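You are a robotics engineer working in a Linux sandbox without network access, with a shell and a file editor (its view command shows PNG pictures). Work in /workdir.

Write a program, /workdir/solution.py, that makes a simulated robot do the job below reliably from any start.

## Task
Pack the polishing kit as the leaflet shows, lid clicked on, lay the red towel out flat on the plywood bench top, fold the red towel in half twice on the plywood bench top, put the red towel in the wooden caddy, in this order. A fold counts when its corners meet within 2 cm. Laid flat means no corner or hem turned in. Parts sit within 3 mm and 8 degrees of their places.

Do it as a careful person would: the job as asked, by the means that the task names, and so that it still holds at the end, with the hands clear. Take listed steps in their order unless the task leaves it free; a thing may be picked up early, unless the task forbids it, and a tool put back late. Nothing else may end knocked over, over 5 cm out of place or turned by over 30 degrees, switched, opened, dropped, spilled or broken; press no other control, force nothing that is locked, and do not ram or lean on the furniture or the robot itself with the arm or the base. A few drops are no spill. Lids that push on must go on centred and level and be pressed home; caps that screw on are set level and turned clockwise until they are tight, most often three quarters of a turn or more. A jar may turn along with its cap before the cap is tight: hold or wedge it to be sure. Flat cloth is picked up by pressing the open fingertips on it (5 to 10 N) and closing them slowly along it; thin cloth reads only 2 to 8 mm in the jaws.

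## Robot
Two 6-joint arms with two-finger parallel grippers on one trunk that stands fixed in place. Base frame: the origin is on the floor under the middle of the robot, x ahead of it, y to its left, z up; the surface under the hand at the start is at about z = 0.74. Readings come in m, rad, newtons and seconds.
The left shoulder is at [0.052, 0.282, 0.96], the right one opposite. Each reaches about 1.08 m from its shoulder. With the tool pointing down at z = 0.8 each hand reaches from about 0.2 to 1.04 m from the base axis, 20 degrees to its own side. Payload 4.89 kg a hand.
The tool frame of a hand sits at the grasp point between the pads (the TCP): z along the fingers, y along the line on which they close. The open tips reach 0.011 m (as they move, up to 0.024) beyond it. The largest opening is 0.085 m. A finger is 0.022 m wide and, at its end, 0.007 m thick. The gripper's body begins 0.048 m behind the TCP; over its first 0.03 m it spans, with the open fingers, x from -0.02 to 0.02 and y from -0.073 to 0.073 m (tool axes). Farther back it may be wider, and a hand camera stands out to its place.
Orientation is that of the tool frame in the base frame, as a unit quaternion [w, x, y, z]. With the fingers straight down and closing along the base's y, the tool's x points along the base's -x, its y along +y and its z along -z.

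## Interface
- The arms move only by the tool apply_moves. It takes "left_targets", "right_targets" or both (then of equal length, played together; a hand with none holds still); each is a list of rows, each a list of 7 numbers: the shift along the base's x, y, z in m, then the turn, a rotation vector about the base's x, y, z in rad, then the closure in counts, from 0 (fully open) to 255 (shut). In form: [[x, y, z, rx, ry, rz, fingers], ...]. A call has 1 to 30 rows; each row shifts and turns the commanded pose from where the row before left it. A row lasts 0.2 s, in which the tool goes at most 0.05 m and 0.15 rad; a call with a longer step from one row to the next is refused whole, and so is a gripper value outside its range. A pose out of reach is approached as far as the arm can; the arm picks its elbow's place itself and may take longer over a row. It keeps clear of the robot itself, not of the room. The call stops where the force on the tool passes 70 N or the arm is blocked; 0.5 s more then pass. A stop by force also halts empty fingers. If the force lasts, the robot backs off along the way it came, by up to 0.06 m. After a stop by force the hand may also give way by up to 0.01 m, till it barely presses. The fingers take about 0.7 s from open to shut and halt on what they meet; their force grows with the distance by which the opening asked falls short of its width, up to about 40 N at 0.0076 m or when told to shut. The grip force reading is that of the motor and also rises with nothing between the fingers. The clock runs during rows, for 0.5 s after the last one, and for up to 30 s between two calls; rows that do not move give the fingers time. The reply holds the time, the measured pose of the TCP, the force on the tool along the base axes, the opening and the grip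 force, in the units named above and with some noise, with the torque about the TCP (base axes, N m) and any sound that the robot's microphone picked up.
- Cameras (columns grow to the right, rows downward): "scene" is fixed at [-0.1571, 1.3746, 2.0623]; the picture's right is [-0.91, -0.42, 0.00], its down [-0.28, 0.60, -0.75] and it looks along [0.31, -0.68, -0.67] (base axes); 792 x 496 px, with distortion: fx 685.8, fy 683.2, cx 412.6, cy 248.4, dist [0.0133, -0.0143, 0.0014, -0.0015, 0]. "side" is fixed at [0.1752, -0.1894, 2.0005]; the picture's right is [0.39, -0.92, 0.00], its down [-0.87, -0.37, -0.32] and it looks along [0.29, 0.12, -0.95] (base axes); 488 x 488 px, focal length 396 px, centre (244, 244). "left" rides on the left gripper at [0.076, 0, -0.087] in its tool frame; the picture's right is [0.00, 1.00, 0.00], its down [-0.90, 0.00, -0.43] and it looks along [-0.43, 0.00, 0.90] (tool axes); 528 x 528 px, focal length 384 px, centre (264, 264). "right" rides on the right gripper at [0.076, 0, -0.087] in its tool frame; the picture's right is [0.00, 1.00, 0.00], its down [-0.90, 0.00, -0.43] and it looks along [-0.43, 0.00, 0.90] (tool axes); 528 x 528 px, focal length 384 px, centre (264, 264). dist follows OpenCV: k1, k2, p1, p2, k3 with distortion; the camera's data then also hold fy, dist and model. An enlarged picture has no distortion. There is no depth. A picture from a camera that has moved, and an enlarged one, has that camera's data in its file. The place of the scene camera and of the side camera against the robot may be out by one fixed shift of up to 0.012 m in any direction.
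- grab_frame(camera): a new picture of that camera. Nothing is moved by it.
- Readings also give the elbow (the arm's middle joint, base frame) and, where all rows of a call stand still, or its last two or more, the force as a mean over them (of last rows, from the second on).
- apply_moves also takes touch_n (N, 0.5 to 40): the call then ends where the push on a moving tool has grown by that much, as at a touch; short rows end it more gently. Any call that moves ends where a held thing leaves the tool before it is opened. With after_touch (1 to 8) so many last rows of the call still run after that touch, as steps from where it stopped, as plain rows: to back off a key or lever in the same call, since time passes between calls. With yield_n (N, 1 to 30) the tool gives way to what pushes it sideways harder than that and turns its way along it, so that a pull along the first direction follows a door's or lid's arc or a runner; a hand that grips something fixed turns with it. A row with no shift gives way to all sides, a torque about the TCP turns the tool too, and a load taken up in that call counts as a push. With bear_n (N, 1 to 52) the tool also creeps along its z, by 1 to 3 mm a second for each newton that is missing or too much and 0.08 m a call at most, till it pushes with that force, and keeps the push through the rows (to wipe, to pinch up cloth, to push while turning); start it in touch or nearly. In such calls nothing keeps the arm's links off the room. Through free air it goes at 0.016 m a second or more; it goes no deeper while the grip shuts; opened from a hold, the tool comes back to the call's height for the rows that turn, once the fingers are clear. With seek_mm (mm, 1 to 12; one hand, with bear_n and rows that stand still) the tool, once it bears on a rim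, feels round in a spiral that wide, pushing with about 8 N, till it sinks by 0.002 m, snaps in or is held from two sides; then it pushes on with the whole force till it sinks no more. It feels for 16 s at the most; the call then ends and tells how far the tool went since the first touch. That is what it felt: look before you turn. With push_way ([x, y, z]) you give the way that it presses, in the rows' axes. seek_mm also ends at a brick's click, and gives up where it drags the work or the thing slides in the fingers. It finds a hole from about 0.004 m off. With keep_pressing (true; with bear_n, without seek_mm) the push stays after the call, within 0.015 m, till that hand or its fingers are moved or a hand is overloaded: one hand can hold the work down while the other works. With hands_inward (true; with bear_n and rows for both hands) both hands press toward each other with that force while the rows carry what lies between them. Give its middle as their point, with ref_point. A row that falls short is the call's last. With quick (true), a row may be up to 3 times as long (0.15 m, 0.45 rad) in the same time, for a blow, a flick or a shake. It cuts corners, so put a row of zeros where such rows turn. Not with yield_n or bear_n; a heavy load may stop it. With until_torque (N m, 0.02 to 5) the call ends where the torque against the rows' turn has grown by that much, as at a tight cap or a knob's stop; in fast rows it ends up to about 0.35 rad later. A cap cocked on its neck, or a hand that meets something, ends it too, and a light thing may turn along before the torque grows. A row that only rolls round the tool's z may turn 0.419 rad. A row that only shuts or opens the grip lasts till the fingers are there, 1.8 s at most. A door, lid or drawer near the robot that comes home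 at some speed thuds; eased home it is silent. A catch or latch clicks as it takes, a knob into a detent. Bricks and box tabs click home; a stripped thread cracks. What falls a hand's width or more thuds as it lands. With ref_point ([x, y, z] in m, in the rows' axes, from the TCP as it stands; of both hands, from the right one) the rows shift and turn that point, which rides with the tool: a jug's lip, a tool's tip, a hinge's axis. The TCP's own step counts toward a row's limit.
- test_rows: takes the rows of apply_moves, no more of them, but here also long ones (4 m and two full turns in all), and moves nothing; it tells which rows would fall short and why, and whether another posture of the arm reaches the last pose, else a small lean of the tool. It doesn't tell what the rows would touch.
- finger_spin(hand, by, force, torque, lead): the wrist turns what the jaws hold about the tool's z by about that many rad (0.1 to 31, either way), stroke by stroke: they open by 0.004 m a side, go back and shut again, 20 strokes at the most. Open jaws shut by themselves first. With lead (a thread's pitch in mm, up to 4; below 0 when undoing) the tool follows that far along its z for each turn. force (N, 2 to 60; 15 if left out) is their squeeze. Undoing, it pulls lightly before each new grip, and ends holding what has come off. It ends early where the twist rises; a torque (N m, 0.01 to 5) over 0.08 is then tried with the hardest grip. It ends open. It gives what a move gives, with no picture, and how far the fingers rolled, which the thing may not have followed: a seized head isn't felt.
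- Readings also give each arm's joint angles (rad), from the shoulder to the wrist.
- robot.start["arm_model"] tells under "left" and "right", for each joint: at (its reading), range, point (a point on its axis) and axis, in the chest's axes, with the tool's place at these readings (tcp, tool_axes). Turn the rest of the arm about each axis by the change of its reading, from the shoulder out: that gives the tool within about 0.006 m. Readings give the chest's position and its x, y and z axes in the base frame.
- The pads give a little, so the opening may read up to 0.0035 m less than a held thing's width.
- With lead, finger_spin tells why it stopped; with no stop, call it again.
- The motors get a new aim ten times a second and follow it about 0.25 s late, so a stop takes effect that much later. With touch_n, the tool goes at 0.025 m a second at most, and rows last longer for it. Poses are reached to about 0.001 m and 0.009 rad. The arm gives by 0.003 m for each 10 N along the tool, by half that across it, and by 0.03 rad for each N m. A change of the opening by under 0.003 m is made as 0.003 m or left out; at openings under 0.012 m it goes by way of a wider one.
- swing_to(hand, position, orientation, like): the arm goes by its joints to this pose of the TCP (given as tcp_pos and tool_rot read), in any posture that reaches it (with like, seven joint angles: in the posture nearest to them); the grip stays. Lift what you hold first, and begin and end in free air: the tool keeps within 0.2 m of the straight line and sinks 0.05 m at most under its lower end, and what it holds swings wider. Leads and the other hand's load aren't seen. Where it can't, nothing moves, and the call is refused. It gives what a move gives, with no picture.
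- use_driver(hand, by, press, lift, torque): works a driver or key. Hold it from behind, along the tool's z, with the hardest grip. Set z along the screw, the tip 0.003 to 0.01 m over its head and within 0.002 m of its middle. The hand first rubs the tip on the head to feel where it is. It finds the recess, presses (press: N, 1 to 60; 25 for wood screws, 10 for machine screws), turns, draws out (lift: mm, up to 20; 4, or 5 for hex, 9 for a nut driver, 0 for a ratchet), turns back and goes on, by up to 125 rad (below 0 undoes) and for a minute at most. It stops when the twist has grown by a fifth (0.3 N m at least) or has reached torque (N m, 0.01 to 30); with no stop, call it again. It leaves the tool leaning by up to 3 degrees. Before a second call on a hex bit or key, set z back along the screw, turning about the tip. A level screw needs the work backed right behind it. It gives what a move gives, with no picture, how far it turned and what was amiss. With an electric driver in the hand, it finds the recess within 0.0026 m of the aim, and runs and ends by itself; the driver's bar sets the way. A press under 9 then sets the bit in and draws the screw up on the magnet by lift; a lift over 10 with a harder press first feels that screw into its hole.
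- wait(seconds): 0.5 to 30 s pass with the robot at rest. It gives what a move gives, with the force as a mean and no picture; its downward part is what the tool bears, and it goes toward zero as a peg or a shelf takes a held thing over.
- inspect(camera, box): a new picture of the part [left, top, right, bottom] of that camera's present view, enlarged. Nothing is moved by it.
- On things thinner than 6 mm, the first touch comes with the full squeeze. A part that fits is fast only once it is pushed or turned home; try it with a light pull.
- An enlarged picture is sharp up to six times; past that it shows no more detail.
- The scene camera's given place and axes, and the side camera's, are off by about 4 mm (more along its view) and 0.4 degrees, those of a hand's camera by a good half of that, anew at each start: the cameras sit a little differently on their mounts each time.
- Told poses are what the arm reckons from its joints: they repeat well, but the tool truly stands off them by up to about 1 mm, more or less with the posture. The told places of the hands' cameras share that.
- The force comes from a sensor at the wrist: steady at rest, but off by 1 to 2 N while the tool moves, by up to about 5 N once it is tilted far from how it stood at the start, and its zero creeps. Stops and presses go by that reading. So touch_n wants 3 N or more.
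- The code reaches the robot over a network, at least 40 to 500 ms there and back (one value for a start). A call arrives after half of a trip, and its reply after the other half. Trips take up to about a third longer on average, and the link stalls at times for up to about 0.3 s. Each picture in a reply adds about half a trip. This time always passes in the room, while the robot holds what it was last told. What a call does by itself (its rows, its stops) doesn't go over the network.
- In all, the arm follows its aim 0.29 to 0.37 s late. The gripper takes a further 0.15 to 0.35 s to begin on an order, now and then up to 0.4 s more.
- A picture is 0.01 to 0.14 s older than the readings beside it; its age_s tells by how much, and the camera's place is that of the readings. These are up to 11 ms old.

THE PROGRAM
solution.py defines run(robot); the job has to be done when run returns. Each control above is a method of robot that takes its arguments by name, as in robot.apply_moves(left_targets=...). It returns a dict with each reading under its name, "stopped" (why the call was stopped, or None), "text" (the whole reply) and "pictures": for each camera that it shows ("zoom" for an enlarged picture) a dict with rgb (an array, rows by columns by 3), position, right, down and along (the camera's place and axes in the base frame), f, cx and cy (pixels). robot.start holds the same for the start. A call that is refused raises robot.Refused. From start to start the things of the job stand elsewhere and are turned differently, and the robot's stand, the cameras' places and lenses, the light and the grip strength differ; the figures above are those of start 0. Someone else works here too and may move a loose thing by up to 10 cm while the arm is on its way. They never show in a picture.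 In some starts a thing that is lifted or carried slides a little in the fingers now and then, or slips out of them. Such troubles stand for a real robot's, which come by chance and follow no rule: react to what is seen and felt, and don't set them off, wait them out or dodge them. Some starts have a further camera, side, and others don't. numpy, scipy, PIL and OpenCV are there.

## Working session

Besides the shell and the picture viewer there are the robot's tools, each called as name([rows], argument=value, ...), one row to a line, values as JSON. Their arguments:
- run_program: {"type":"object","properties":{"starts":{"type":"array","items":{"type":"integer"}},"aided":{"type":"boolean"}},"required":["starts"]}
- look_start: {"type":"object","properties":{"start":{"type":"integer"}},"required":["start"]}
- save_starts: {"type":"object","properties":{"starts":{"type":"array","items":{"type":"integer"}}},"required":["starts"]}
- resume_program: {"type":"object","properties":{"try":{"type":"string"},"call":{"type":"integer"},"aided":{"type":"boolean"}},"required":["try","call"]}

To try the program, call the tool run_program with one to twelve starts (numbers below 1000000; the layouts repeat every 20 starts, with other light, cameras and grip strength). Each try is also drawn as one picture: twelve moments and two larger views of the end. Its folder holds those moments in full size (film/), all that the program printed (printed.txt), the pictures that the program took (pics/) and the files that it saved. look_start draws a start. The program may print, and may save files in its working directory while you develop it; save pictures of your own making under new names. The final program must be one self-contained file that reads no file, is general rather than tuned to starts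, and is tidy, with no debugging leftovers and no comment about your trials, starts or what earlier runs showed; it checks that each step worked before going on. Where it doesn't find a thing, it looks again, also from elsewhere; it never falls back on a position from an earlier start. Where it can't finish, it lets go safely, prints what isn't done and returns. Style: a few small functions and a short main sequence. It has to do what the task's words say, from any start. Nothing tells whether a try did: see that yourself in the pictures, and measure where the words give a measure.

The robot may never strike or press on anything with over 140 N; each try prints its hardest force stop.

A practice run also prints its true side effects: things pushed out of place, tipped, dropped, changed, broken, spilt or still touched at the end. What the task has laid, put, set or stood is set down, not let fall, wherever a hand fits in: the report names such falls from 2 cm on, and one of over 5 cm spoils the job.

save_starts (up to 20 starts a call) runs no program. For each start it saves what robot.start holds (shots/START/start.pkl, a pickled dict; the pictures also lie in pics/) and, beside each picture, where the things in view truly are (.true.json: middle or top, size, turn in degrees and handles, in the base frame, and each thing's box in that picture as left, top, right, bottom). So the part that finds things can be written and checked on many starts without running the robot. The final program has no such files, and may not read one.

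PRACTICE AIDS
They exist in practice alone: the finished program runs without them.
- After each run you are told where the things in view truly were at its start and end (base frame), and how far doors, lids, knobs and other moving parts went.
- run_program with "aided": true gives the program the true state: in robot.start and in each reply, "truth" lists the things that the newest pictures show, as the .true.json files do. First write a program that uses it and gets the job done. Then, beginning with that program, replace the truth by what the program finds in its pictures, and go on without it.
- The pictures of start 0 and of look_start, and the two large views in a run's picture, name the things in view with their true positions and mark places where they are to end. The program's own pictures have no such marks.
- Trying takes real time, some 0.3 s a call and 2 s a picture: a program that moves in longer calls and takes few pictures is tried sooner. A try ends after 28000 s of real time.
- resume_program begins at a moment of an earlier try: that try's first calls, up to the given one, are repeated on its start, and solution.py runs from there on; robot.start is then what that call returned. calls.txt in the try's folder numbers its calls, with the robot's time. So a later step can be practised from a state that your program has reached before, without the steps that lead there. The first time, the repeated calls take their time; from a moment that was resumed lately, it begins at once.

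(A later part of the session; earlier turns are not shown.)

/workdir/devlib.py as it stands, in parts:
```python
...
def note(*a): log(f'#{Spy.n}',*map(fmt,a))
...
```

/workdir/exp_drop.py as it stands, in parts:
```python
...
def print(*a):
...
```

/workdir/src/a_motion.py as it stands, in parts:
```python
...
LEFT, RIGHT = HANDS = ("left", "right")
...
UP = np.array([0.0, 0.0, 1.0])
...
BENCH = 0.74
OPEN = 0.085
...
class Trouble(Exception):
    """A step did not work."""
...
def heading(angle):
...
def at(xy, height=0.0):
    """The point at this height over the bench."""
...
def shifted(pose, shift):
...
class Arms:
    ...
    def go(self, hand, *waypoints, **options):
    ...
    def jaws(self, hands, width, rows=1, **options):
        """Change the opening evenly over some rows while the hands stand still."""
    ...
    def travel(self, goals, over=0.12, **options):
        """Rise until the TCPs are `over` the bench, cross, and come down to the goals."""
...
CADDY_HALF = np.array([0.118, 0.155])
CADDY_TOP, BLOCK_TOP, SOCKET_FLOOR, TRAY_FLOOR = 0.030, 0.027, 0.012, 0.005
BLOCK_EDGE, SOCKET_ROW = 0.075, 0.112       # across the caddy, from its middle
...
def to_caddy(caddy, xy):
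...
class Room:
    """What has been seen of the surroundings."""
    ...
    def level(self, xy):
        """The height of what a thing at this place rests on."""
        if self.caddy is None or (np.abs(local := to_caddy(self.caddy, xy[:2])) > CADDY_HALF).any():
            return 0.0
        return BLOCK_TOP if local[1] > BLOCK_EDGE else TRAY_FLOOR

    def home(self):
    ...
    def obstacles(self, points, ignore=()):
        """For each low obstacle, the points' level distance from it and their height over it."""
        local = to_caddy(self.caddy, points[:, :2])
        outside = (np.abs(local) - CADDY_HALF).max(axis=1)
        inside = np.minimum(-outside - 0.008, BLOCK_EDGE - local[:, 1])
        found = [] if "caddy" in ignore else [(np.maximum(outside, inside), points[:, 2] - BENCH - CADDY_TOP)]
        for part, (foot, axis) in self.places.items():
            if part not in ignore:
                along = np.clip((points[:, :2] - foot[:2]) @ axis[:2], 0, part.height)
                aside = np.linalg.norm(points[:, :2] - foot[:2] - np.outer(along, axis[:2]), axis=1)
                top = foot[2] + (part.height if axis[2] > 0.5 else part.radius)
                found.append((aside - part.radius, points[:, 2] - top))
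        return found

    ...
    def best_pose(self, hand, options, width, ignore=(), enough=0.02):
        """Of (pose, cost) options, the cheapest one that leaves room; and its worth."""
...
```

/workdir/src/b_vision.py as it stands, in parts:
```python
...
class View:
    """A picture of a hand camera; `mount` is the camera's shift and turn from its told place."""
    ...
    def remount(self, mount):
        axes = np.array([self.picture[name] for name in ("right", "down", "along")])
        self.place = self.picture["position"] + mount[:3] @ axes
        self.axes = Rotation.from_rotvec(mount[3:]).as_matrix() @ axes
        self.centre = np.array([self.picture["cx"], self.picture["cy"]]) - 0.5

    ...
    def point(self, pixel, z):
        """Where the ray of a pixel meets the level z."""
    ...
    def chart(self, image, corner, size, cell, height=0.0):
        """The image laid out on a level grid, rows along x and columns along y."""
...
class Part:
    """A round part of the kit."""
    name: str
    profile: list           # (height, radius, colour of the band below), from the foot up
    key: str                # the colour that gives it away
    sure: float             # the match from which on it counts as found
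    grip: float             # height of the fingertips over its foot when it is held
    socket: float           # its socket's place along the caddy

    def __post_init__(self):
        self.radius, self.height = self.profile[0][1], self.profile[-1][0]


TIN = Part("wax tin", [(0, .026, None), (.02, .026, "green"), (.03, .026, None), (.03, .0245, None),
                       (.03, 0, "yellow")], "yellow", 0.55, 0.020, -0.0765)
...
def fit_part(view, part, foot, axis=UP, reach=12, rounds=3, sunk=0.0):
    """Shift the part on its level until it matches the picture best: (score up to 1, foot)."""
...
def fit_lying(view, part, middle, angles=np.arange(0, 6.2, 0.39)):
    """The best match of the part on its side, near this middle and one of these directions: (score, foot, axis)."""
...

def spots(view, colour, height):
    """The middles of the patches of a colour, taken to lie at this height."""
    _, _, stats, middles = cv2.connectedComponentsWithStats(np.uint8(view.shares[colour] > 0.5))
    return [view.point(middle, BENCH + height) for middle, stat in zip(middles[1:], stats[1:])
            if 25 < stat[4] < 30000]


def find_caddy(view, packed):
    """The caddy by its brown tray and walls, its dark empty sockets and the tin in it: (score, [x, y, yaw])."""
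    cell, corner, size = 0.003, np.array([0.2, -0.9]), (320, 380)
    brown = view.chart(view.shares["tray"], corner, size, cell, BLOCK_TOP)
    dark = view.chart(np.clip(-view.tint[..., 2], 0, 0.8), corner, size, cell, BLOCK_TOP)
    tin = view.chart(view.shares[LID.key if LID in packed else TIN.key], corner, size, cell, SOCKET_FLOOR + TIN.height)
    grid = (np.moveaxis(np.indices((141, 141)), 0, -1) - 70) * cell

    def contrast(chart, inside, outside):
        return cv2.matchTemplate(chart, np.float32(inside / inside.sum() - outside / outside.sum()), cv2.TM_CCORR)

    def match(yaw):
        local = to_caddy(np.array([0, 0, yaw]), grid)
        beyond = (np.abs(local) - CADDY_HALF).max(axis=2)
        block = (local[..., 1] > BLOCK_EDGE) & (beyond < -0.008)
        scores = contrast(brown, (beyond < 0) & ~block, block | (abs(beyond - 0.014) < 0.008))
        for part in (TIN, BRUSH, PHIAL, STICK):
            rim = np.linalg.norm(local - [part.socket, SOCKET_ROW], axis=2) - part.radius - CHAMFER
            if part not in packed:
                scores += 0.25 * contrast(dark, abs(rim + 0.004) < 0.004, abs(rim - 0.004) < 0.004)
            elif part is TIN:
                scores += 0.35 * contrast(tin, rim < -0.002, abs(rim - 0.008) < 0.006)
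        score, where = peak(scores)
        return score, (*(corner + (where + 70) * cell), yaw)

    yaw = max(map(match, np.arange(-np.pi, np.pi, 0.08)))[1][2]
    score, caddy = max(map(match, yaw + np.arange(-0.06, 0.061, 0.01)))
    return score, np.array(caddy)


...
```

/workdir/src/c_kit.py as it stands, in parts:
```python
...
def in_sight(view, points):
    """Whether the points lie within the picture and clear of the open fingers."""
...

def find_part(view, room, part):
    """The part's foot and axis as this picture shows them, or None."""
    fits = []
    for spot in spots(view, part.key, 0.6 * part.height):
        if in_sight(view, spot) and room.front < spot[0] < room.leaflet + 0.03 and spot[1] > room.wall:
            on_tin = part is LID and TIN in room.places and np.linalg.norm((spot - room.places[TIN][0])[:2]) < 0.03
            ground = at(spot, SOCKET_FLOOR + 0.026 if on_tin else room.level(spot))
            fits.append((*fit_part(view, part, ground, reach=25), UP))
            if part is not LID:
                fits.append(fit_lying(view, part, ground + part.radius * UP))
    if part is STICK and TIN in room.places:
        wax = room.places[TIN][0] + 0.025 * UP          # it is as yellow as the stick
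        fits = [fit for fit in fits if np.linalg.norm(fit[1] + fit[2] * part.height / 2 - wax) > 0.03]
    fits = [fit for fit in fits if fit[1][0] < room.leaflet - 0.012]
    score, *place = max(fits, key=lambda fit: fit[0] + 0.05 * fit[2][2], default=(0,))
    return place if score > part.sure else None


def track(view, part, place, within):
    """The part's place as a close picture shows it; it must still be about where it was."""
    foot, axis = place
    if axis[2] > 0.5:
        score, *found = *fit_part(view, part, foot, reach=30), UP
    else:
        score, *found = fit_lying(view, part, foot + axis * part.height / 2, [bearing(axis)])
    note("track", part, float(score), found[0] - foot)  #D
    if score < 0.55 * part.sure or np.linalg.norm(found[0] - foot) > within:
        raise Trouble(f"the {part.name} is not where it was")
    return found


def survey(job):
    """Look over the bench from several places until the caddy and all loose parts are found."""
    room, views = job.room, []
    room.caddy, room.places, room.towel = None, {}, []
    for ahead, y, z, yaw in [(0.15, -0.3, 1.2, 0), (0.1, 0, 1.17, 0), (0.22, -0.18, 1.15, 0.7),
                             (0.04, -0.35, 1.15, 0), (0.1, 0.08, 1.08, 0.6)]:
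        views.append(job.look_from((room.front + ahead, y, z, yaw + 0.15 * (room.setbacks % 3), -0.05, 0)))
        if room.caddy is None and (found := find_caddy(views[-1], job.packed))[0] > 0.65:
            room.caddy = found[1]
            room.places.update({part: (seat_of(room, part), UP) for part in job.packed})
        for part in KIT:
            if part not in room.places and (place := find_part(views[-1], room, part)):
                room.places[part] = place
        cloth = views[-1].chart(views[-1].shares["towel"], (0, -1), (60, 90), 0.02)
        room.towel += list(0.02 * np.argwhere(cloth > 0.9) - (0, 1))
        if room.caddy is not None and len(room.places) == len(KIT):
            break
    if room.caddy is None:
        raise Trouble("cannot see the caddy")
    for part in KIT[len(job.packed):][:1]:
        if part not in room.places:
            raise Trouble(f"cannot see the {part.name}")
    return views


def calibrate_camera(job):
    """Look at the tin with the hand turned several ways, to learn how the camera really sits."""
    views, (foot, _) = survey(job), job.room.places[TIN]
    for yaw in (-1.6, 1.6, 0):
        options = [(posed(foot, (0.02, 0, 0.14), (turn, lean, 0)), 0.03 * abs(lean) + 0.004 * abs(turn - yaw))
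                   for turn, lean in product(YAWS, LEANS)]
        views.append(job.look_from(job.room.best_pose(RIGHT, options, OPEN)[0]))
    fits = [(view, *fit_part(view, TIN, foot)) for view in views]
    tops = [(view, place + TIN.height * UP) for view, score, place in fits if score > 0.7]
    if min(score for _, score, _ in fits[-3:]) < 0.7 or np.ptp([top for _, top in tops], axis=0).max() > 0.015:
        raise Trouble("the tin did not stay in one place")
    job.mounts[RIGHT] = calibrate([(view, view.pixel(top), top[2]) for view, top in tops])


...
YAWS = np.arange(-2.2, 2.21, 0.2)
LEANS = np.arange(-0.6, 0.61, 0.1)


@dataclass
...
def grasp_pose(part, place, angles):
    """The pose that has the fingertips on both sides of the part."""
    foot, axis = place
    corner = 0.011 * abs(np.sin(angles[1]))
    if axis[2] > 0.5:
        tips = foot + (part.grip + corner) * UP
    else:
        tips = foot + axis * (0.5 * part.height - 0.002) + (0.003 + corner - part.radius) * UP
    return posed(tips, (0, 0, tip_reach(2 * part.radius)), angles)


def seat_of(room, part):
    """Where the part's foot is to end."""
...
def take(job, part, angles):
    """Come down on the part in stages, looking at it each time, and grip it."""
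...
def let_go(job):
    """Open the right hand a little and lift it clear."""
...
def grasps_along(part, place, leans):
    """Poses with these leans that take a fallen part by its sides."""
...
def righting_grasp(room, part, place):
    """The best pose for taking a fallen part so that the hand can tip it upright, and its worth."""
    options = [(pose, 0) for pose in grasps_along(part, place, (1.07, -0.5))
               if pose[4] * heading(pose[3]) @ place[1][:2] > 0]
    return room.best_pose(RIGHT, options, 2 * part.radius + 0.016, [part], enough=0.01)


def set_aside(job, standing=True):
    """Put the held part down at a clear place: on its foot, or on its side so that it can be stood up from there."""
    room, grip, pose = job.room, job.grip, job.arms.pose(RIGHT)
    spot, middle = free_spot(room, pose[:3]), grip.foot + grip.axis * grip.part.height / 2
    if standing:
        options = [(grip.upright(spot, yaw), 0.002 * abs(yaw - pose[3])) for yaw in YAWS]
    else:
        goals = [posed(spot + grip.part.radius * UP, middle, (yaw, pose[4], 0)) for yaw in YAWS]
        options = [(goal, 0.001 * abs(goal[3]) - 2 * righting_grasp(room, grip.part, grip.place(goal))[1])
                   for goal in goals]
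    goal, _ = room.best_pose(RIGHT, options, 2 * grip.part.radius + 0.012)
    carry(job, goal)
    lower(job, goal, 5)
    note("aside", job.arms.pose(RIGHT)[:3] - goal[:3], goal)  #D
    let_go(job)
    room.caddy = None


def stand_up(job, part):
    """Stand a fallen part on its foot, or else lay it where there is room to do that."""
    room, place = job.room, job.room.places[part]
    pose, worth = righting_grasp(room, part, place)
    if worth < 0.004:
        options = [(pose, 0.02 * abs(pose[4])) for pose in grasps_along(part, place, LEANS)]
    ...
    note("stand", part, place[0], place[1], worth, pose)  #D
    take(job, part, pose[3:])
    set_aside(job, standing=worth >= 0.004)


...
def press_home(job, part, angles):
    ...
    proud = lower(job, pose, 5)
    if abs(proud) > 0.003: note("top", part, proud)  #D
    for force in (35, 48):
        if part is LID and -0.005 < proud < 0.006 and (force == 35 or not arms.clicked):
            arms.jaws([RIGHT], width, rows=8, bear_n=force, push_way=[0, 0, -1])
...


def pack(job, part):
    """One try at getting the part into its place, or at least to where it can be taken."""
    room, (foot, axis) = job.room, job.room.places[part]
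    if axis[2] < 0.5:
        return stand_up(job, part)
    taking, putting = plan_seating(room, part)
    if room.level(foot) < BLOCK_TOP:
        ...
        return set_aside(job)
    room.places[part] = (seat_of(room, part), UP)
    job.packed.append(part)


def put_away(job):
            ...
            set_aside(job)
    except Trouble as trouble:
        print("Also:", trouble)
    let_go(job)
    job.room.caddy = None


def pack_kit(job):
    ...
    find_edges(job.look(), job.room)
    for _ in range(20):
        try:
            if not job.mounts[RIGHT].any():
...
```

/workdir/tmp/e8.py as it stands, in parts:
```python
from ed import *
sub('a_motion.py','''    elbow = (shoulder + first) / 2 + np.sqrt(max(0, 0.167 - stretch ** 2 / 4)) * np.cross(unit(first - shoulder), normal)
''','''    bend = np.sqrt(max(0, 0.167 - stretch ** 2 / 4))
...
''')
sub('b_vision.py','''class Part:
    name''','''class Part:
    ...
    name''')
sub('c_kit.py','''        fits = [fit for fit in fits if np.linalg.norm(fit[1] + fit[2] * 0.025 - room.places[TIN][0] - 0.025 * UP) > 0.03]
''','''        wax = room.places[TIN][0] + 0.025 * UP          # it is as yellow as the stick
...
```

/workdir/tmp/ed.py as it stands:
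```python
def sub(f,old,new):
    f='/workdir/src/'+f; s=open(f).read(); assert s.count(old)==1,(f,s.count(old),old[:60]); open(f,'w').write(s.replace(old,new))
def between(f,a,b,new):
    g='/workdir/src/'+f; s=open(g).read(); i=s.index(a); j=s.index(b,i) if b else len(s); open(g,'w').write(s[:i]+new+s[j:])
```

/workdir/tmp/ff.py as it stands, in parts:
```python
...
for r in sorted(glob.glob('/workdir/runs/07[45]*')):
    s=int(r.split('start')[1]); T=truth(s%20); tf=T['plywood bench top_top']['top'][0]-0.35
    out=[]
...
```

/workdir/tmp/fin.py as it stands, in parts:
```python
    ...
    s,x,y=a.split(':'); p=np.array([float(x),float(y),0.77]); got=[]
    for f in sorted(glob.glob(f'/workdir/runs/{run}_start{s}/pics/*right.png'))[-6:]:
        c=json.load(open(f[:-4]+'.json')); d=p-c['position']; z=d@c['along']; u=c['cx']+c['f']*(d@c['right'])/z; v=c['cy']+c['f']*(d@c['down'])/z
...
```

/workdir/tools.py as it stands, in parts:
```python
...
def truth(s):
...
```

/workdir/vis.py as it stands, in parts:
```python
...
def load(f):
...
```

View /workdir/tmp/sheet.png

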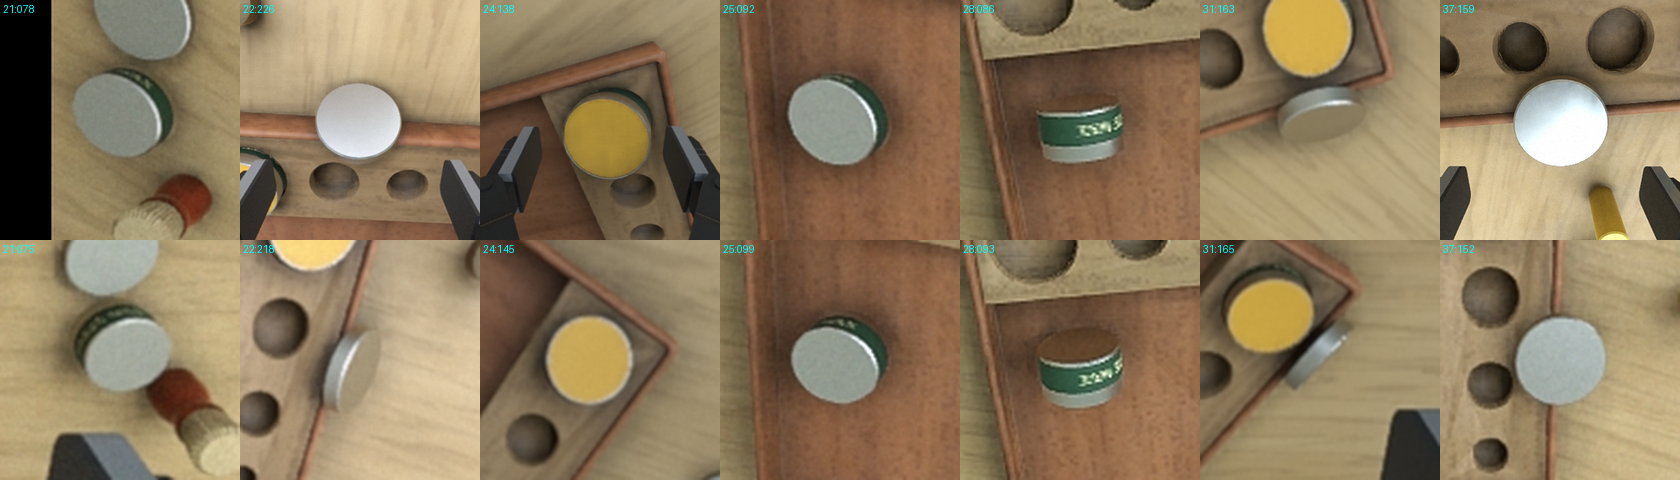

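```bash
cd /workdir; rm -rf src_083; cp -r src src_083
cd tmp; cat > e9.py <<'E'
from ed import *
# room
sub('a_motion.py','''        if self.caddy is None or (np.abs(local := to_caddy(self.caddy, xy[:2])) > CADDY_HALF).any():
            return 0.0
        return BLOCK_TOP if local[1] > BLOCK_EDGE else TRAY_FLOOR
''','''        local = to_caddy(self.caddy, xy[:2])
        if (np.abs(local) > CADDY_HALF).any():
            return 0.0
        return CADDY_TOP if local[1] > BLOCK_EDGE else TRAY_FLOOR

    def off_walls(self, points):
        """The points' level distance from the caddy's walls and socket block."""
        local = to_caddy(self.caddy, points[..., :2])
        outside = (np.abs(local) - CADDY_HALF).max(axis=-1)
        return np.maximum(outside, np.minimum(-outside - 0.008, BLOCK_EDGE - local[..., 1]))
''')
between('a_motion.py','''        local = to_caddy(self.caddy, points[:, :2])
        outside''','        for part, (foot, axis) in self.places','''        found = [] if "caddy" in ignore else [(self.off_walls(points), points[:, 2] - BENCH - CADDY_TOP)]
''')
# vision
sub('b_vision.py','    key: str                # the colour that gives it away','    keys: list              # the colours that give it away')
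between('b_vision.py','TIN = Part(','CHAMFER','''TIN = Part("wax tin", [(0, .026, None), (0, .026, None), (.02, .026, "green"), (.03, .026, None), (.03, .0245, None),
                       (.03, 0, "yellow")], ["yellow", "green"], 0.55, 0.020, -0.0765)
LID = Part("tin lid", [(0, .028, None), (.01, .028, None), (.01, .0275, None), (.01, 0, "grey")],
           ["grey"], 0.55, 0.002, -0.0765)
BRUSH = Part("brush", [(0, .017, None), (.002, .016, None), (.017, .016, "red"), (.031, .0135, "red"),
                       (.042, .0155, "red"), (.066, .018, None), (.072, .016, "pale")], ["red"], 0.4, 0.026, -0.0135)
PHIAL = Part("phial", [(0, .014, None), (.0175, .014, "brown"), (.044, .014, None), (.0495, .014, "brown"),
                       (.058, .0095, "brown"), (.072, .0095, "black")], ["black"], 0.3, 0.026, 0.0415)
STICK = Part("wax stick", [(0, .011, None), (.05, .011, "yellow")], ["yellow"], 0.55, 0.026, 0.0895)
KIT = [TIN, LID, BRUSH, PHIAL, STICK]
''')
between('b_vision.py','def spots(','def find_caddy','''def patches(view, part):
    """The middle pixel and the size of each patch of the part's colours."""
    for colour in part.keys:
        _, _, stats, middles = cv2.connectedComponentsWithStats(np.uint8(view.shares[colour] > 0.5))
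        yield from ((middle, size) for middle, size in zip(middles[1:], stats[1:, 4]) if 25 < size < 30000)


''')
sub('b_vision.py','view.shares[LID.key if LID in packed else TIN.key]','view.shares["grey" if LID in packed else "yellow"]')
# finding
between('c_kit.py','def find_part','def track','''def grounds(view, room, part):
    """The points of bench, tray, block or tin on which the part may rest, to judge by its colours."""
    for (pixel, _), level in product(patches(view, part), (0, TRAY_FLOOR, CADDY_TOP)):
        spot = view.point(pixel, BENCH + level + 0.6 * part.height)
        if (in_sight(view, spot) and room.front < spot[0] < room.leaflet + 0.03 and spot[1] > room.wall
                and any(room.level(spot[:2] + 0.015 * heading(angle)) == level for angle in range(6))):
            on_tin = part is LID and np.linalg.norm((spot - seat_of(room, LID))[:2]) < 0.03
            yield at(spot, SOCKET_FLOOR + 0.026 if on_tin else level)


def possible(room, part, foot, axis):
    """Whether the part can be at this place: not within a wall, not in the leaflet, not as the wax in the tin."""
    middle = foot + axis * part.height / 2
    if part is STICK and TIN in room.places and np.linalg.norm(middle - room.places[TIN][0] - 0.025 * UP) < 0.03:
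        return False
    if axis[2] > 0.5 and not (room.level(foot) == CADDY_TOP if foot[2] > BENCH + BLOCK_TOP
                              else room.off_walls(foot) > part.radius - 0.008):
        return False
    return foot[0] < room.leaflet - 0.012


def find_part(view, room, part):
    """The part's foot and axis as this picture shows them, or None."""
    fits = []
    for ground in grounds(view, room, part):
        fits.append((*fit_part(view, part, ground, reach=25), UP))
        if part is not LID:
            fits.append(fit_lying(view, part, ground + part.radius * UP))
        if part is TIN:
            fits.append((*fit_part(view, part, ground + part.height * UP, -UP, reach=25), -UP))
    fits = [fit for fit in fits if possible(room, part, *fit[1:])]
    score, *place = max(fits, key=lambda fit: fit[0] + 0.05 * fit[2][2], default=(0,))
    return place if score > part.sure else None


''')
sub('c_kit.py','''    if axis[2] > 0.5:
        score, *found = *fit_part(view, part, foot, reach=30), UP
''','''    if axis[2]:
        score, *found = *fit_part(view, part, foot, axis, reach=30), axis
''')
between('c_kit.py','''        for part in KIT:
            if part not in room.places and (place''','def calibrate_camera','''        for part in KIT:
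            if room.caddy is not None and part not in room.places and (place := find_part(views[-1], room, part)):
                room.places[part] = place
        cloth = views[-1].chart(views[-1].shares["towel"], (0, -1), (60, 90), 0.02)
        room.towel += list(0.02 * np.argwhere(cloth > 0.9) - (0, 1))
        if len(room.places) == len(KIT):
            break
    if room.caddy is None:
        raise Trouble("cannot see the caddy")
    return views


''')
sub('c_kit.py','''    views, (foot, _) = survey(job), job.room.places[TIN]
''','''    views = survey(job)
    if TIN not in job.room.places:
        raise Trouble("cannot see the wax tin")
    foot, _ = job.room.places[TIN]
''')
# handling
sub('c_kit.py','''        tips = foot + axis * (0.5 * part.height - 0.002) + (0.003 + corner - part.radius) * UP
''','''        depth = min(0.014, (part.height / 2 if axis[2] else part.radius) - 0.003)
        tips = foot + axis * (part.height / 2 - 0.002 * (not axis[2])) + (corner - depth) * UP
''')
sub('c_kit.py','''LEANS = np.arange(-0.6, 0.61, 0.1)
''','''LEANS = np.arange(-0.6, 0.61, 0.1)
TIPPING = (1.07, -0.5)                      # two leans a quarter turn apart
''')
sub('c_kit.py','grasps_along(part, place, (1.07, -0.5))','grasps_along(part, place, TIPPING)')
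sub('c_kit.py','''def set_aside(job, standing=True):
    """Put the held part down at a clear place: on its foot, or on its side so that it can be stood up from there."""''',
'''def set_aside(job, lean=None):
    """Put the held part down at a clear place: on its foot or, given a lean, on its side and ready to be stood up."""''')
sub('c_kit.py','    if standing:\n','    if lean is None:\n')
sub('c_kit.py','middle, (yaw, pose[4], 0)) for yaw in YAWS]','middle, (yaw, lean, 0)) for yaw in YAWS]')
sub('c_kit.py','''    set_aside(job, standing=worth >= 0.004)
''','''    set_aside(job, pose[4] if worth < 0.004 else None)


def turn_over(job, part):
    """Lay an upturned part on its side."""
    options = [(grasp_pose(part, job.room.places[part], (yaw, lean, 0)), 0.002 * abs(yaw))
               for yaw, lean in product(YAWS, TIPPING)]
    pose, _ = job.room.best_pose(RIGHT, options, 2 * part.radius + 0.016, [part])
    take(job, part, pose[3:])
    set_aside(job, sum(TIPPING) - pose[4])


def pull_free(job, part, views):
    """A part that shows only as a patch by a wall of the caddy leans there: draw it away, so that it lies flat."""
    arms, room = job.arms, job.room
    spots = [(size, view.point(pixel, BENCH + CADDY_TOP)) for view in views for pixel, size in patches(view, part)]
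    spots = [(size, *spot) for size, spot in spots if -0.01 < room.off_walls(spot) < 0.03 and size > 100]
    if not spots:
        raise Trouble(f"cannot see the {part.name}")
    spot, ways = np.array(max(spots)[1:3]), room.caddy[2] + np.arange(4) * np.pi / 2
    out = max(map(heading, ways), key=lambda way: room.off_walls(spot + 0.025 * way))
    spot += (0.04 - room.off_walls(spot + 0.025 * out)) * out
    options = [(pose, 0.02 * abs(pose[4]))
               for pose in grasps_along(part, (at(spot, 0.025) - np.r_[out, 0] * part.height / 2, np.r_[out, 0]), LEANS)]
    pose, _ = room.best_pose(RIGHT, options, OPEN)
    note("pull", part, spot, out, pose)  #D
    arms.travel({RIGHT: shifted(pose, 0.06 * UP)}, 0.125, width=OPEN)
    arms.go(RIGHT, pose, step=0.01, touch_n=4)
    arms.jaws([RIGHT], 2 * part.radius - 0.004, rows=5)
    arms.go(RIGHT, shifted(arms.pose(RIGHT), np.r_[0.04 * out, 0.002]), step=0.01)
    let_go(job)
    room.caddy = None
''')
sub('c_kit.py','''    if abs(proud) > 0.003: note("top", part, proud)  #D
''','''    if abs(proud) > 0.003: note("top", part, proud)  #D
    job.room.places[part] = (seat_of(job.room, part) + max(0, proud / 2) * UP, UP)
''')
sub('c_kit.py','''    if axis[2] < 0.5:
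        return stand_up(job, part)
''','''    if axis[2] < 0.5:
        return turn_over(job, part) if axis[2] else stand_up(job, part)
''')
sub('c_kit.py','''    room.places[part] = (seat_of(room, part), UP)
    job.packed.append(part)
''','''    job.packed.append(part)
''')
between('c_kit.py','''    for _ in range(20):
        try:''','''        except Trouble as trouble:
            print("Trying again:", trouble)
            job.room.setbacks''','''    for _ in range(24):
        part = KIT[len(job.packed)]
        try:
            if not job.mounts[RIGHT].any():
                calibrate_camera(job)
            views = survey(job) if job.room.caddy is None or part not in job.room.places else []
            if part in job.room.places:
                pack(job, part)
            else:
                pull_free(job, part, views)
''')
E
python e9.py; cd ..; cat > tmp/t.py <<'E'
from vis import *
import time
def room_of(s):
    T=truth(s%20); room=Room(); b=T['plywood bench top_top']; room.front=b['top'][0]-0.35; room.wall=b['top'][1]-0.595; room.leaflet=room.front+0.46
    return room
for run,s,part,true in [('084',21,TIN,(0.696,-0.094)),('083',23,TIN,(0.72,-0.077)),('084',25,TIN,(0.77,-0.546)),('084',28,TIN,(0.706,-0.355)),('084',24,TIN,(0.67,-0.254)),('084',22,LID,(0.603,-0.172)),('084',31,LID,(0.712,-0.189)),('084',37,LID,(0.656,-0.222))]:
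    room=room_of(s); out=[]; t=time.time()
    for f in [f for f in sorted(glob.glob(f'/workdir/runs/{run}_start{s}/pics/*right.png')) if load(f)['position'][2]>1.12][-5:]:
        v=View(load(f))
        if (c:=find_caddy(v,[TIN] if part is LID else []))[0]>0.65: room.caddy=c[1]
        if room.caddy is None: out.append('nocaddy'); continue
        p=find_part(v,room,part)
        if p: m=p[0]+p[1]*part.height/2; out.append('%s z%d ax%s'%((1000*(m[:2]-true)).round().astype(int),1000*(m[2]-BENCH),p[1].round(1)))
        else: out.append('- '+str([(int(z),int(1000*room.off_walls(v.point(px,0.77)))) for px,z in patches(v,part) if -0.01<room.off_walls(v.point(px,0.77))<0.03]))
    print(s,part.name,'%.1fs'%(time.time()-t),' | '.join(out))
E
./py tmp/t.py
```

```text
21 wax tin 6.9s [-4  2] z14 ax[-0. -0. -1.] | [-2  1] z14 ax[-0. -0. -1.] | [-3 -1] z14 ax[-0. -0. -1.] | - [] | [-1 -2] z14 ax[-0. -0. -1.]
23 wax tin 8.5s [0 7] z14 ax[-0. -0. -1.] | [-2  5] z14 ax[-0. -0. -1.] | [-2  4] z14 ax[-0. -0. -1.] | - [] | [-3  3] z14 ax[-0. -0. -1.]
25 wax tin 6.5s [ 0 -2] z20 ax[-0. -0. -1.] | - [] | - [] | [ 1 -1] z20 ax[-0. -0. -1.] | - []
28 wax tin 7.1s - [] | - [] | - [] | - [] | - []
24 wax tin 7.5s nocaddy | [47 87] z15 ax[0. 0. 1.] | [5 6] z44 ax[0. 0. 1.] | [ 2 -4] z45 ax[0. 0. 1.] | [ -4 -11] z45 ax[0. 0. 1.]
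22 tin lid 5.8s - [(1282, 9)] | - [(204, -1)] | - [(1335, 9)] | - [(202, -1)] | - [(1409, 13)]
31 tin lid 5.1s - [(175, 1)] | - [(145, -5), (1172, 29)] | - [(217, -1)] | - [(188, 5)] | - []
37 tin lid 5.7s [ 35 214] z4 ax[0. 0. 1.] | [ 35 214] z4 ax[0. 0. 1.] | [-3 -1] z34 ax[0. 0. 1.] | [-3 -2] z34 ax[0. 0. 1.] | [-2 -2] z34 ax[0. 0. 1.]
```

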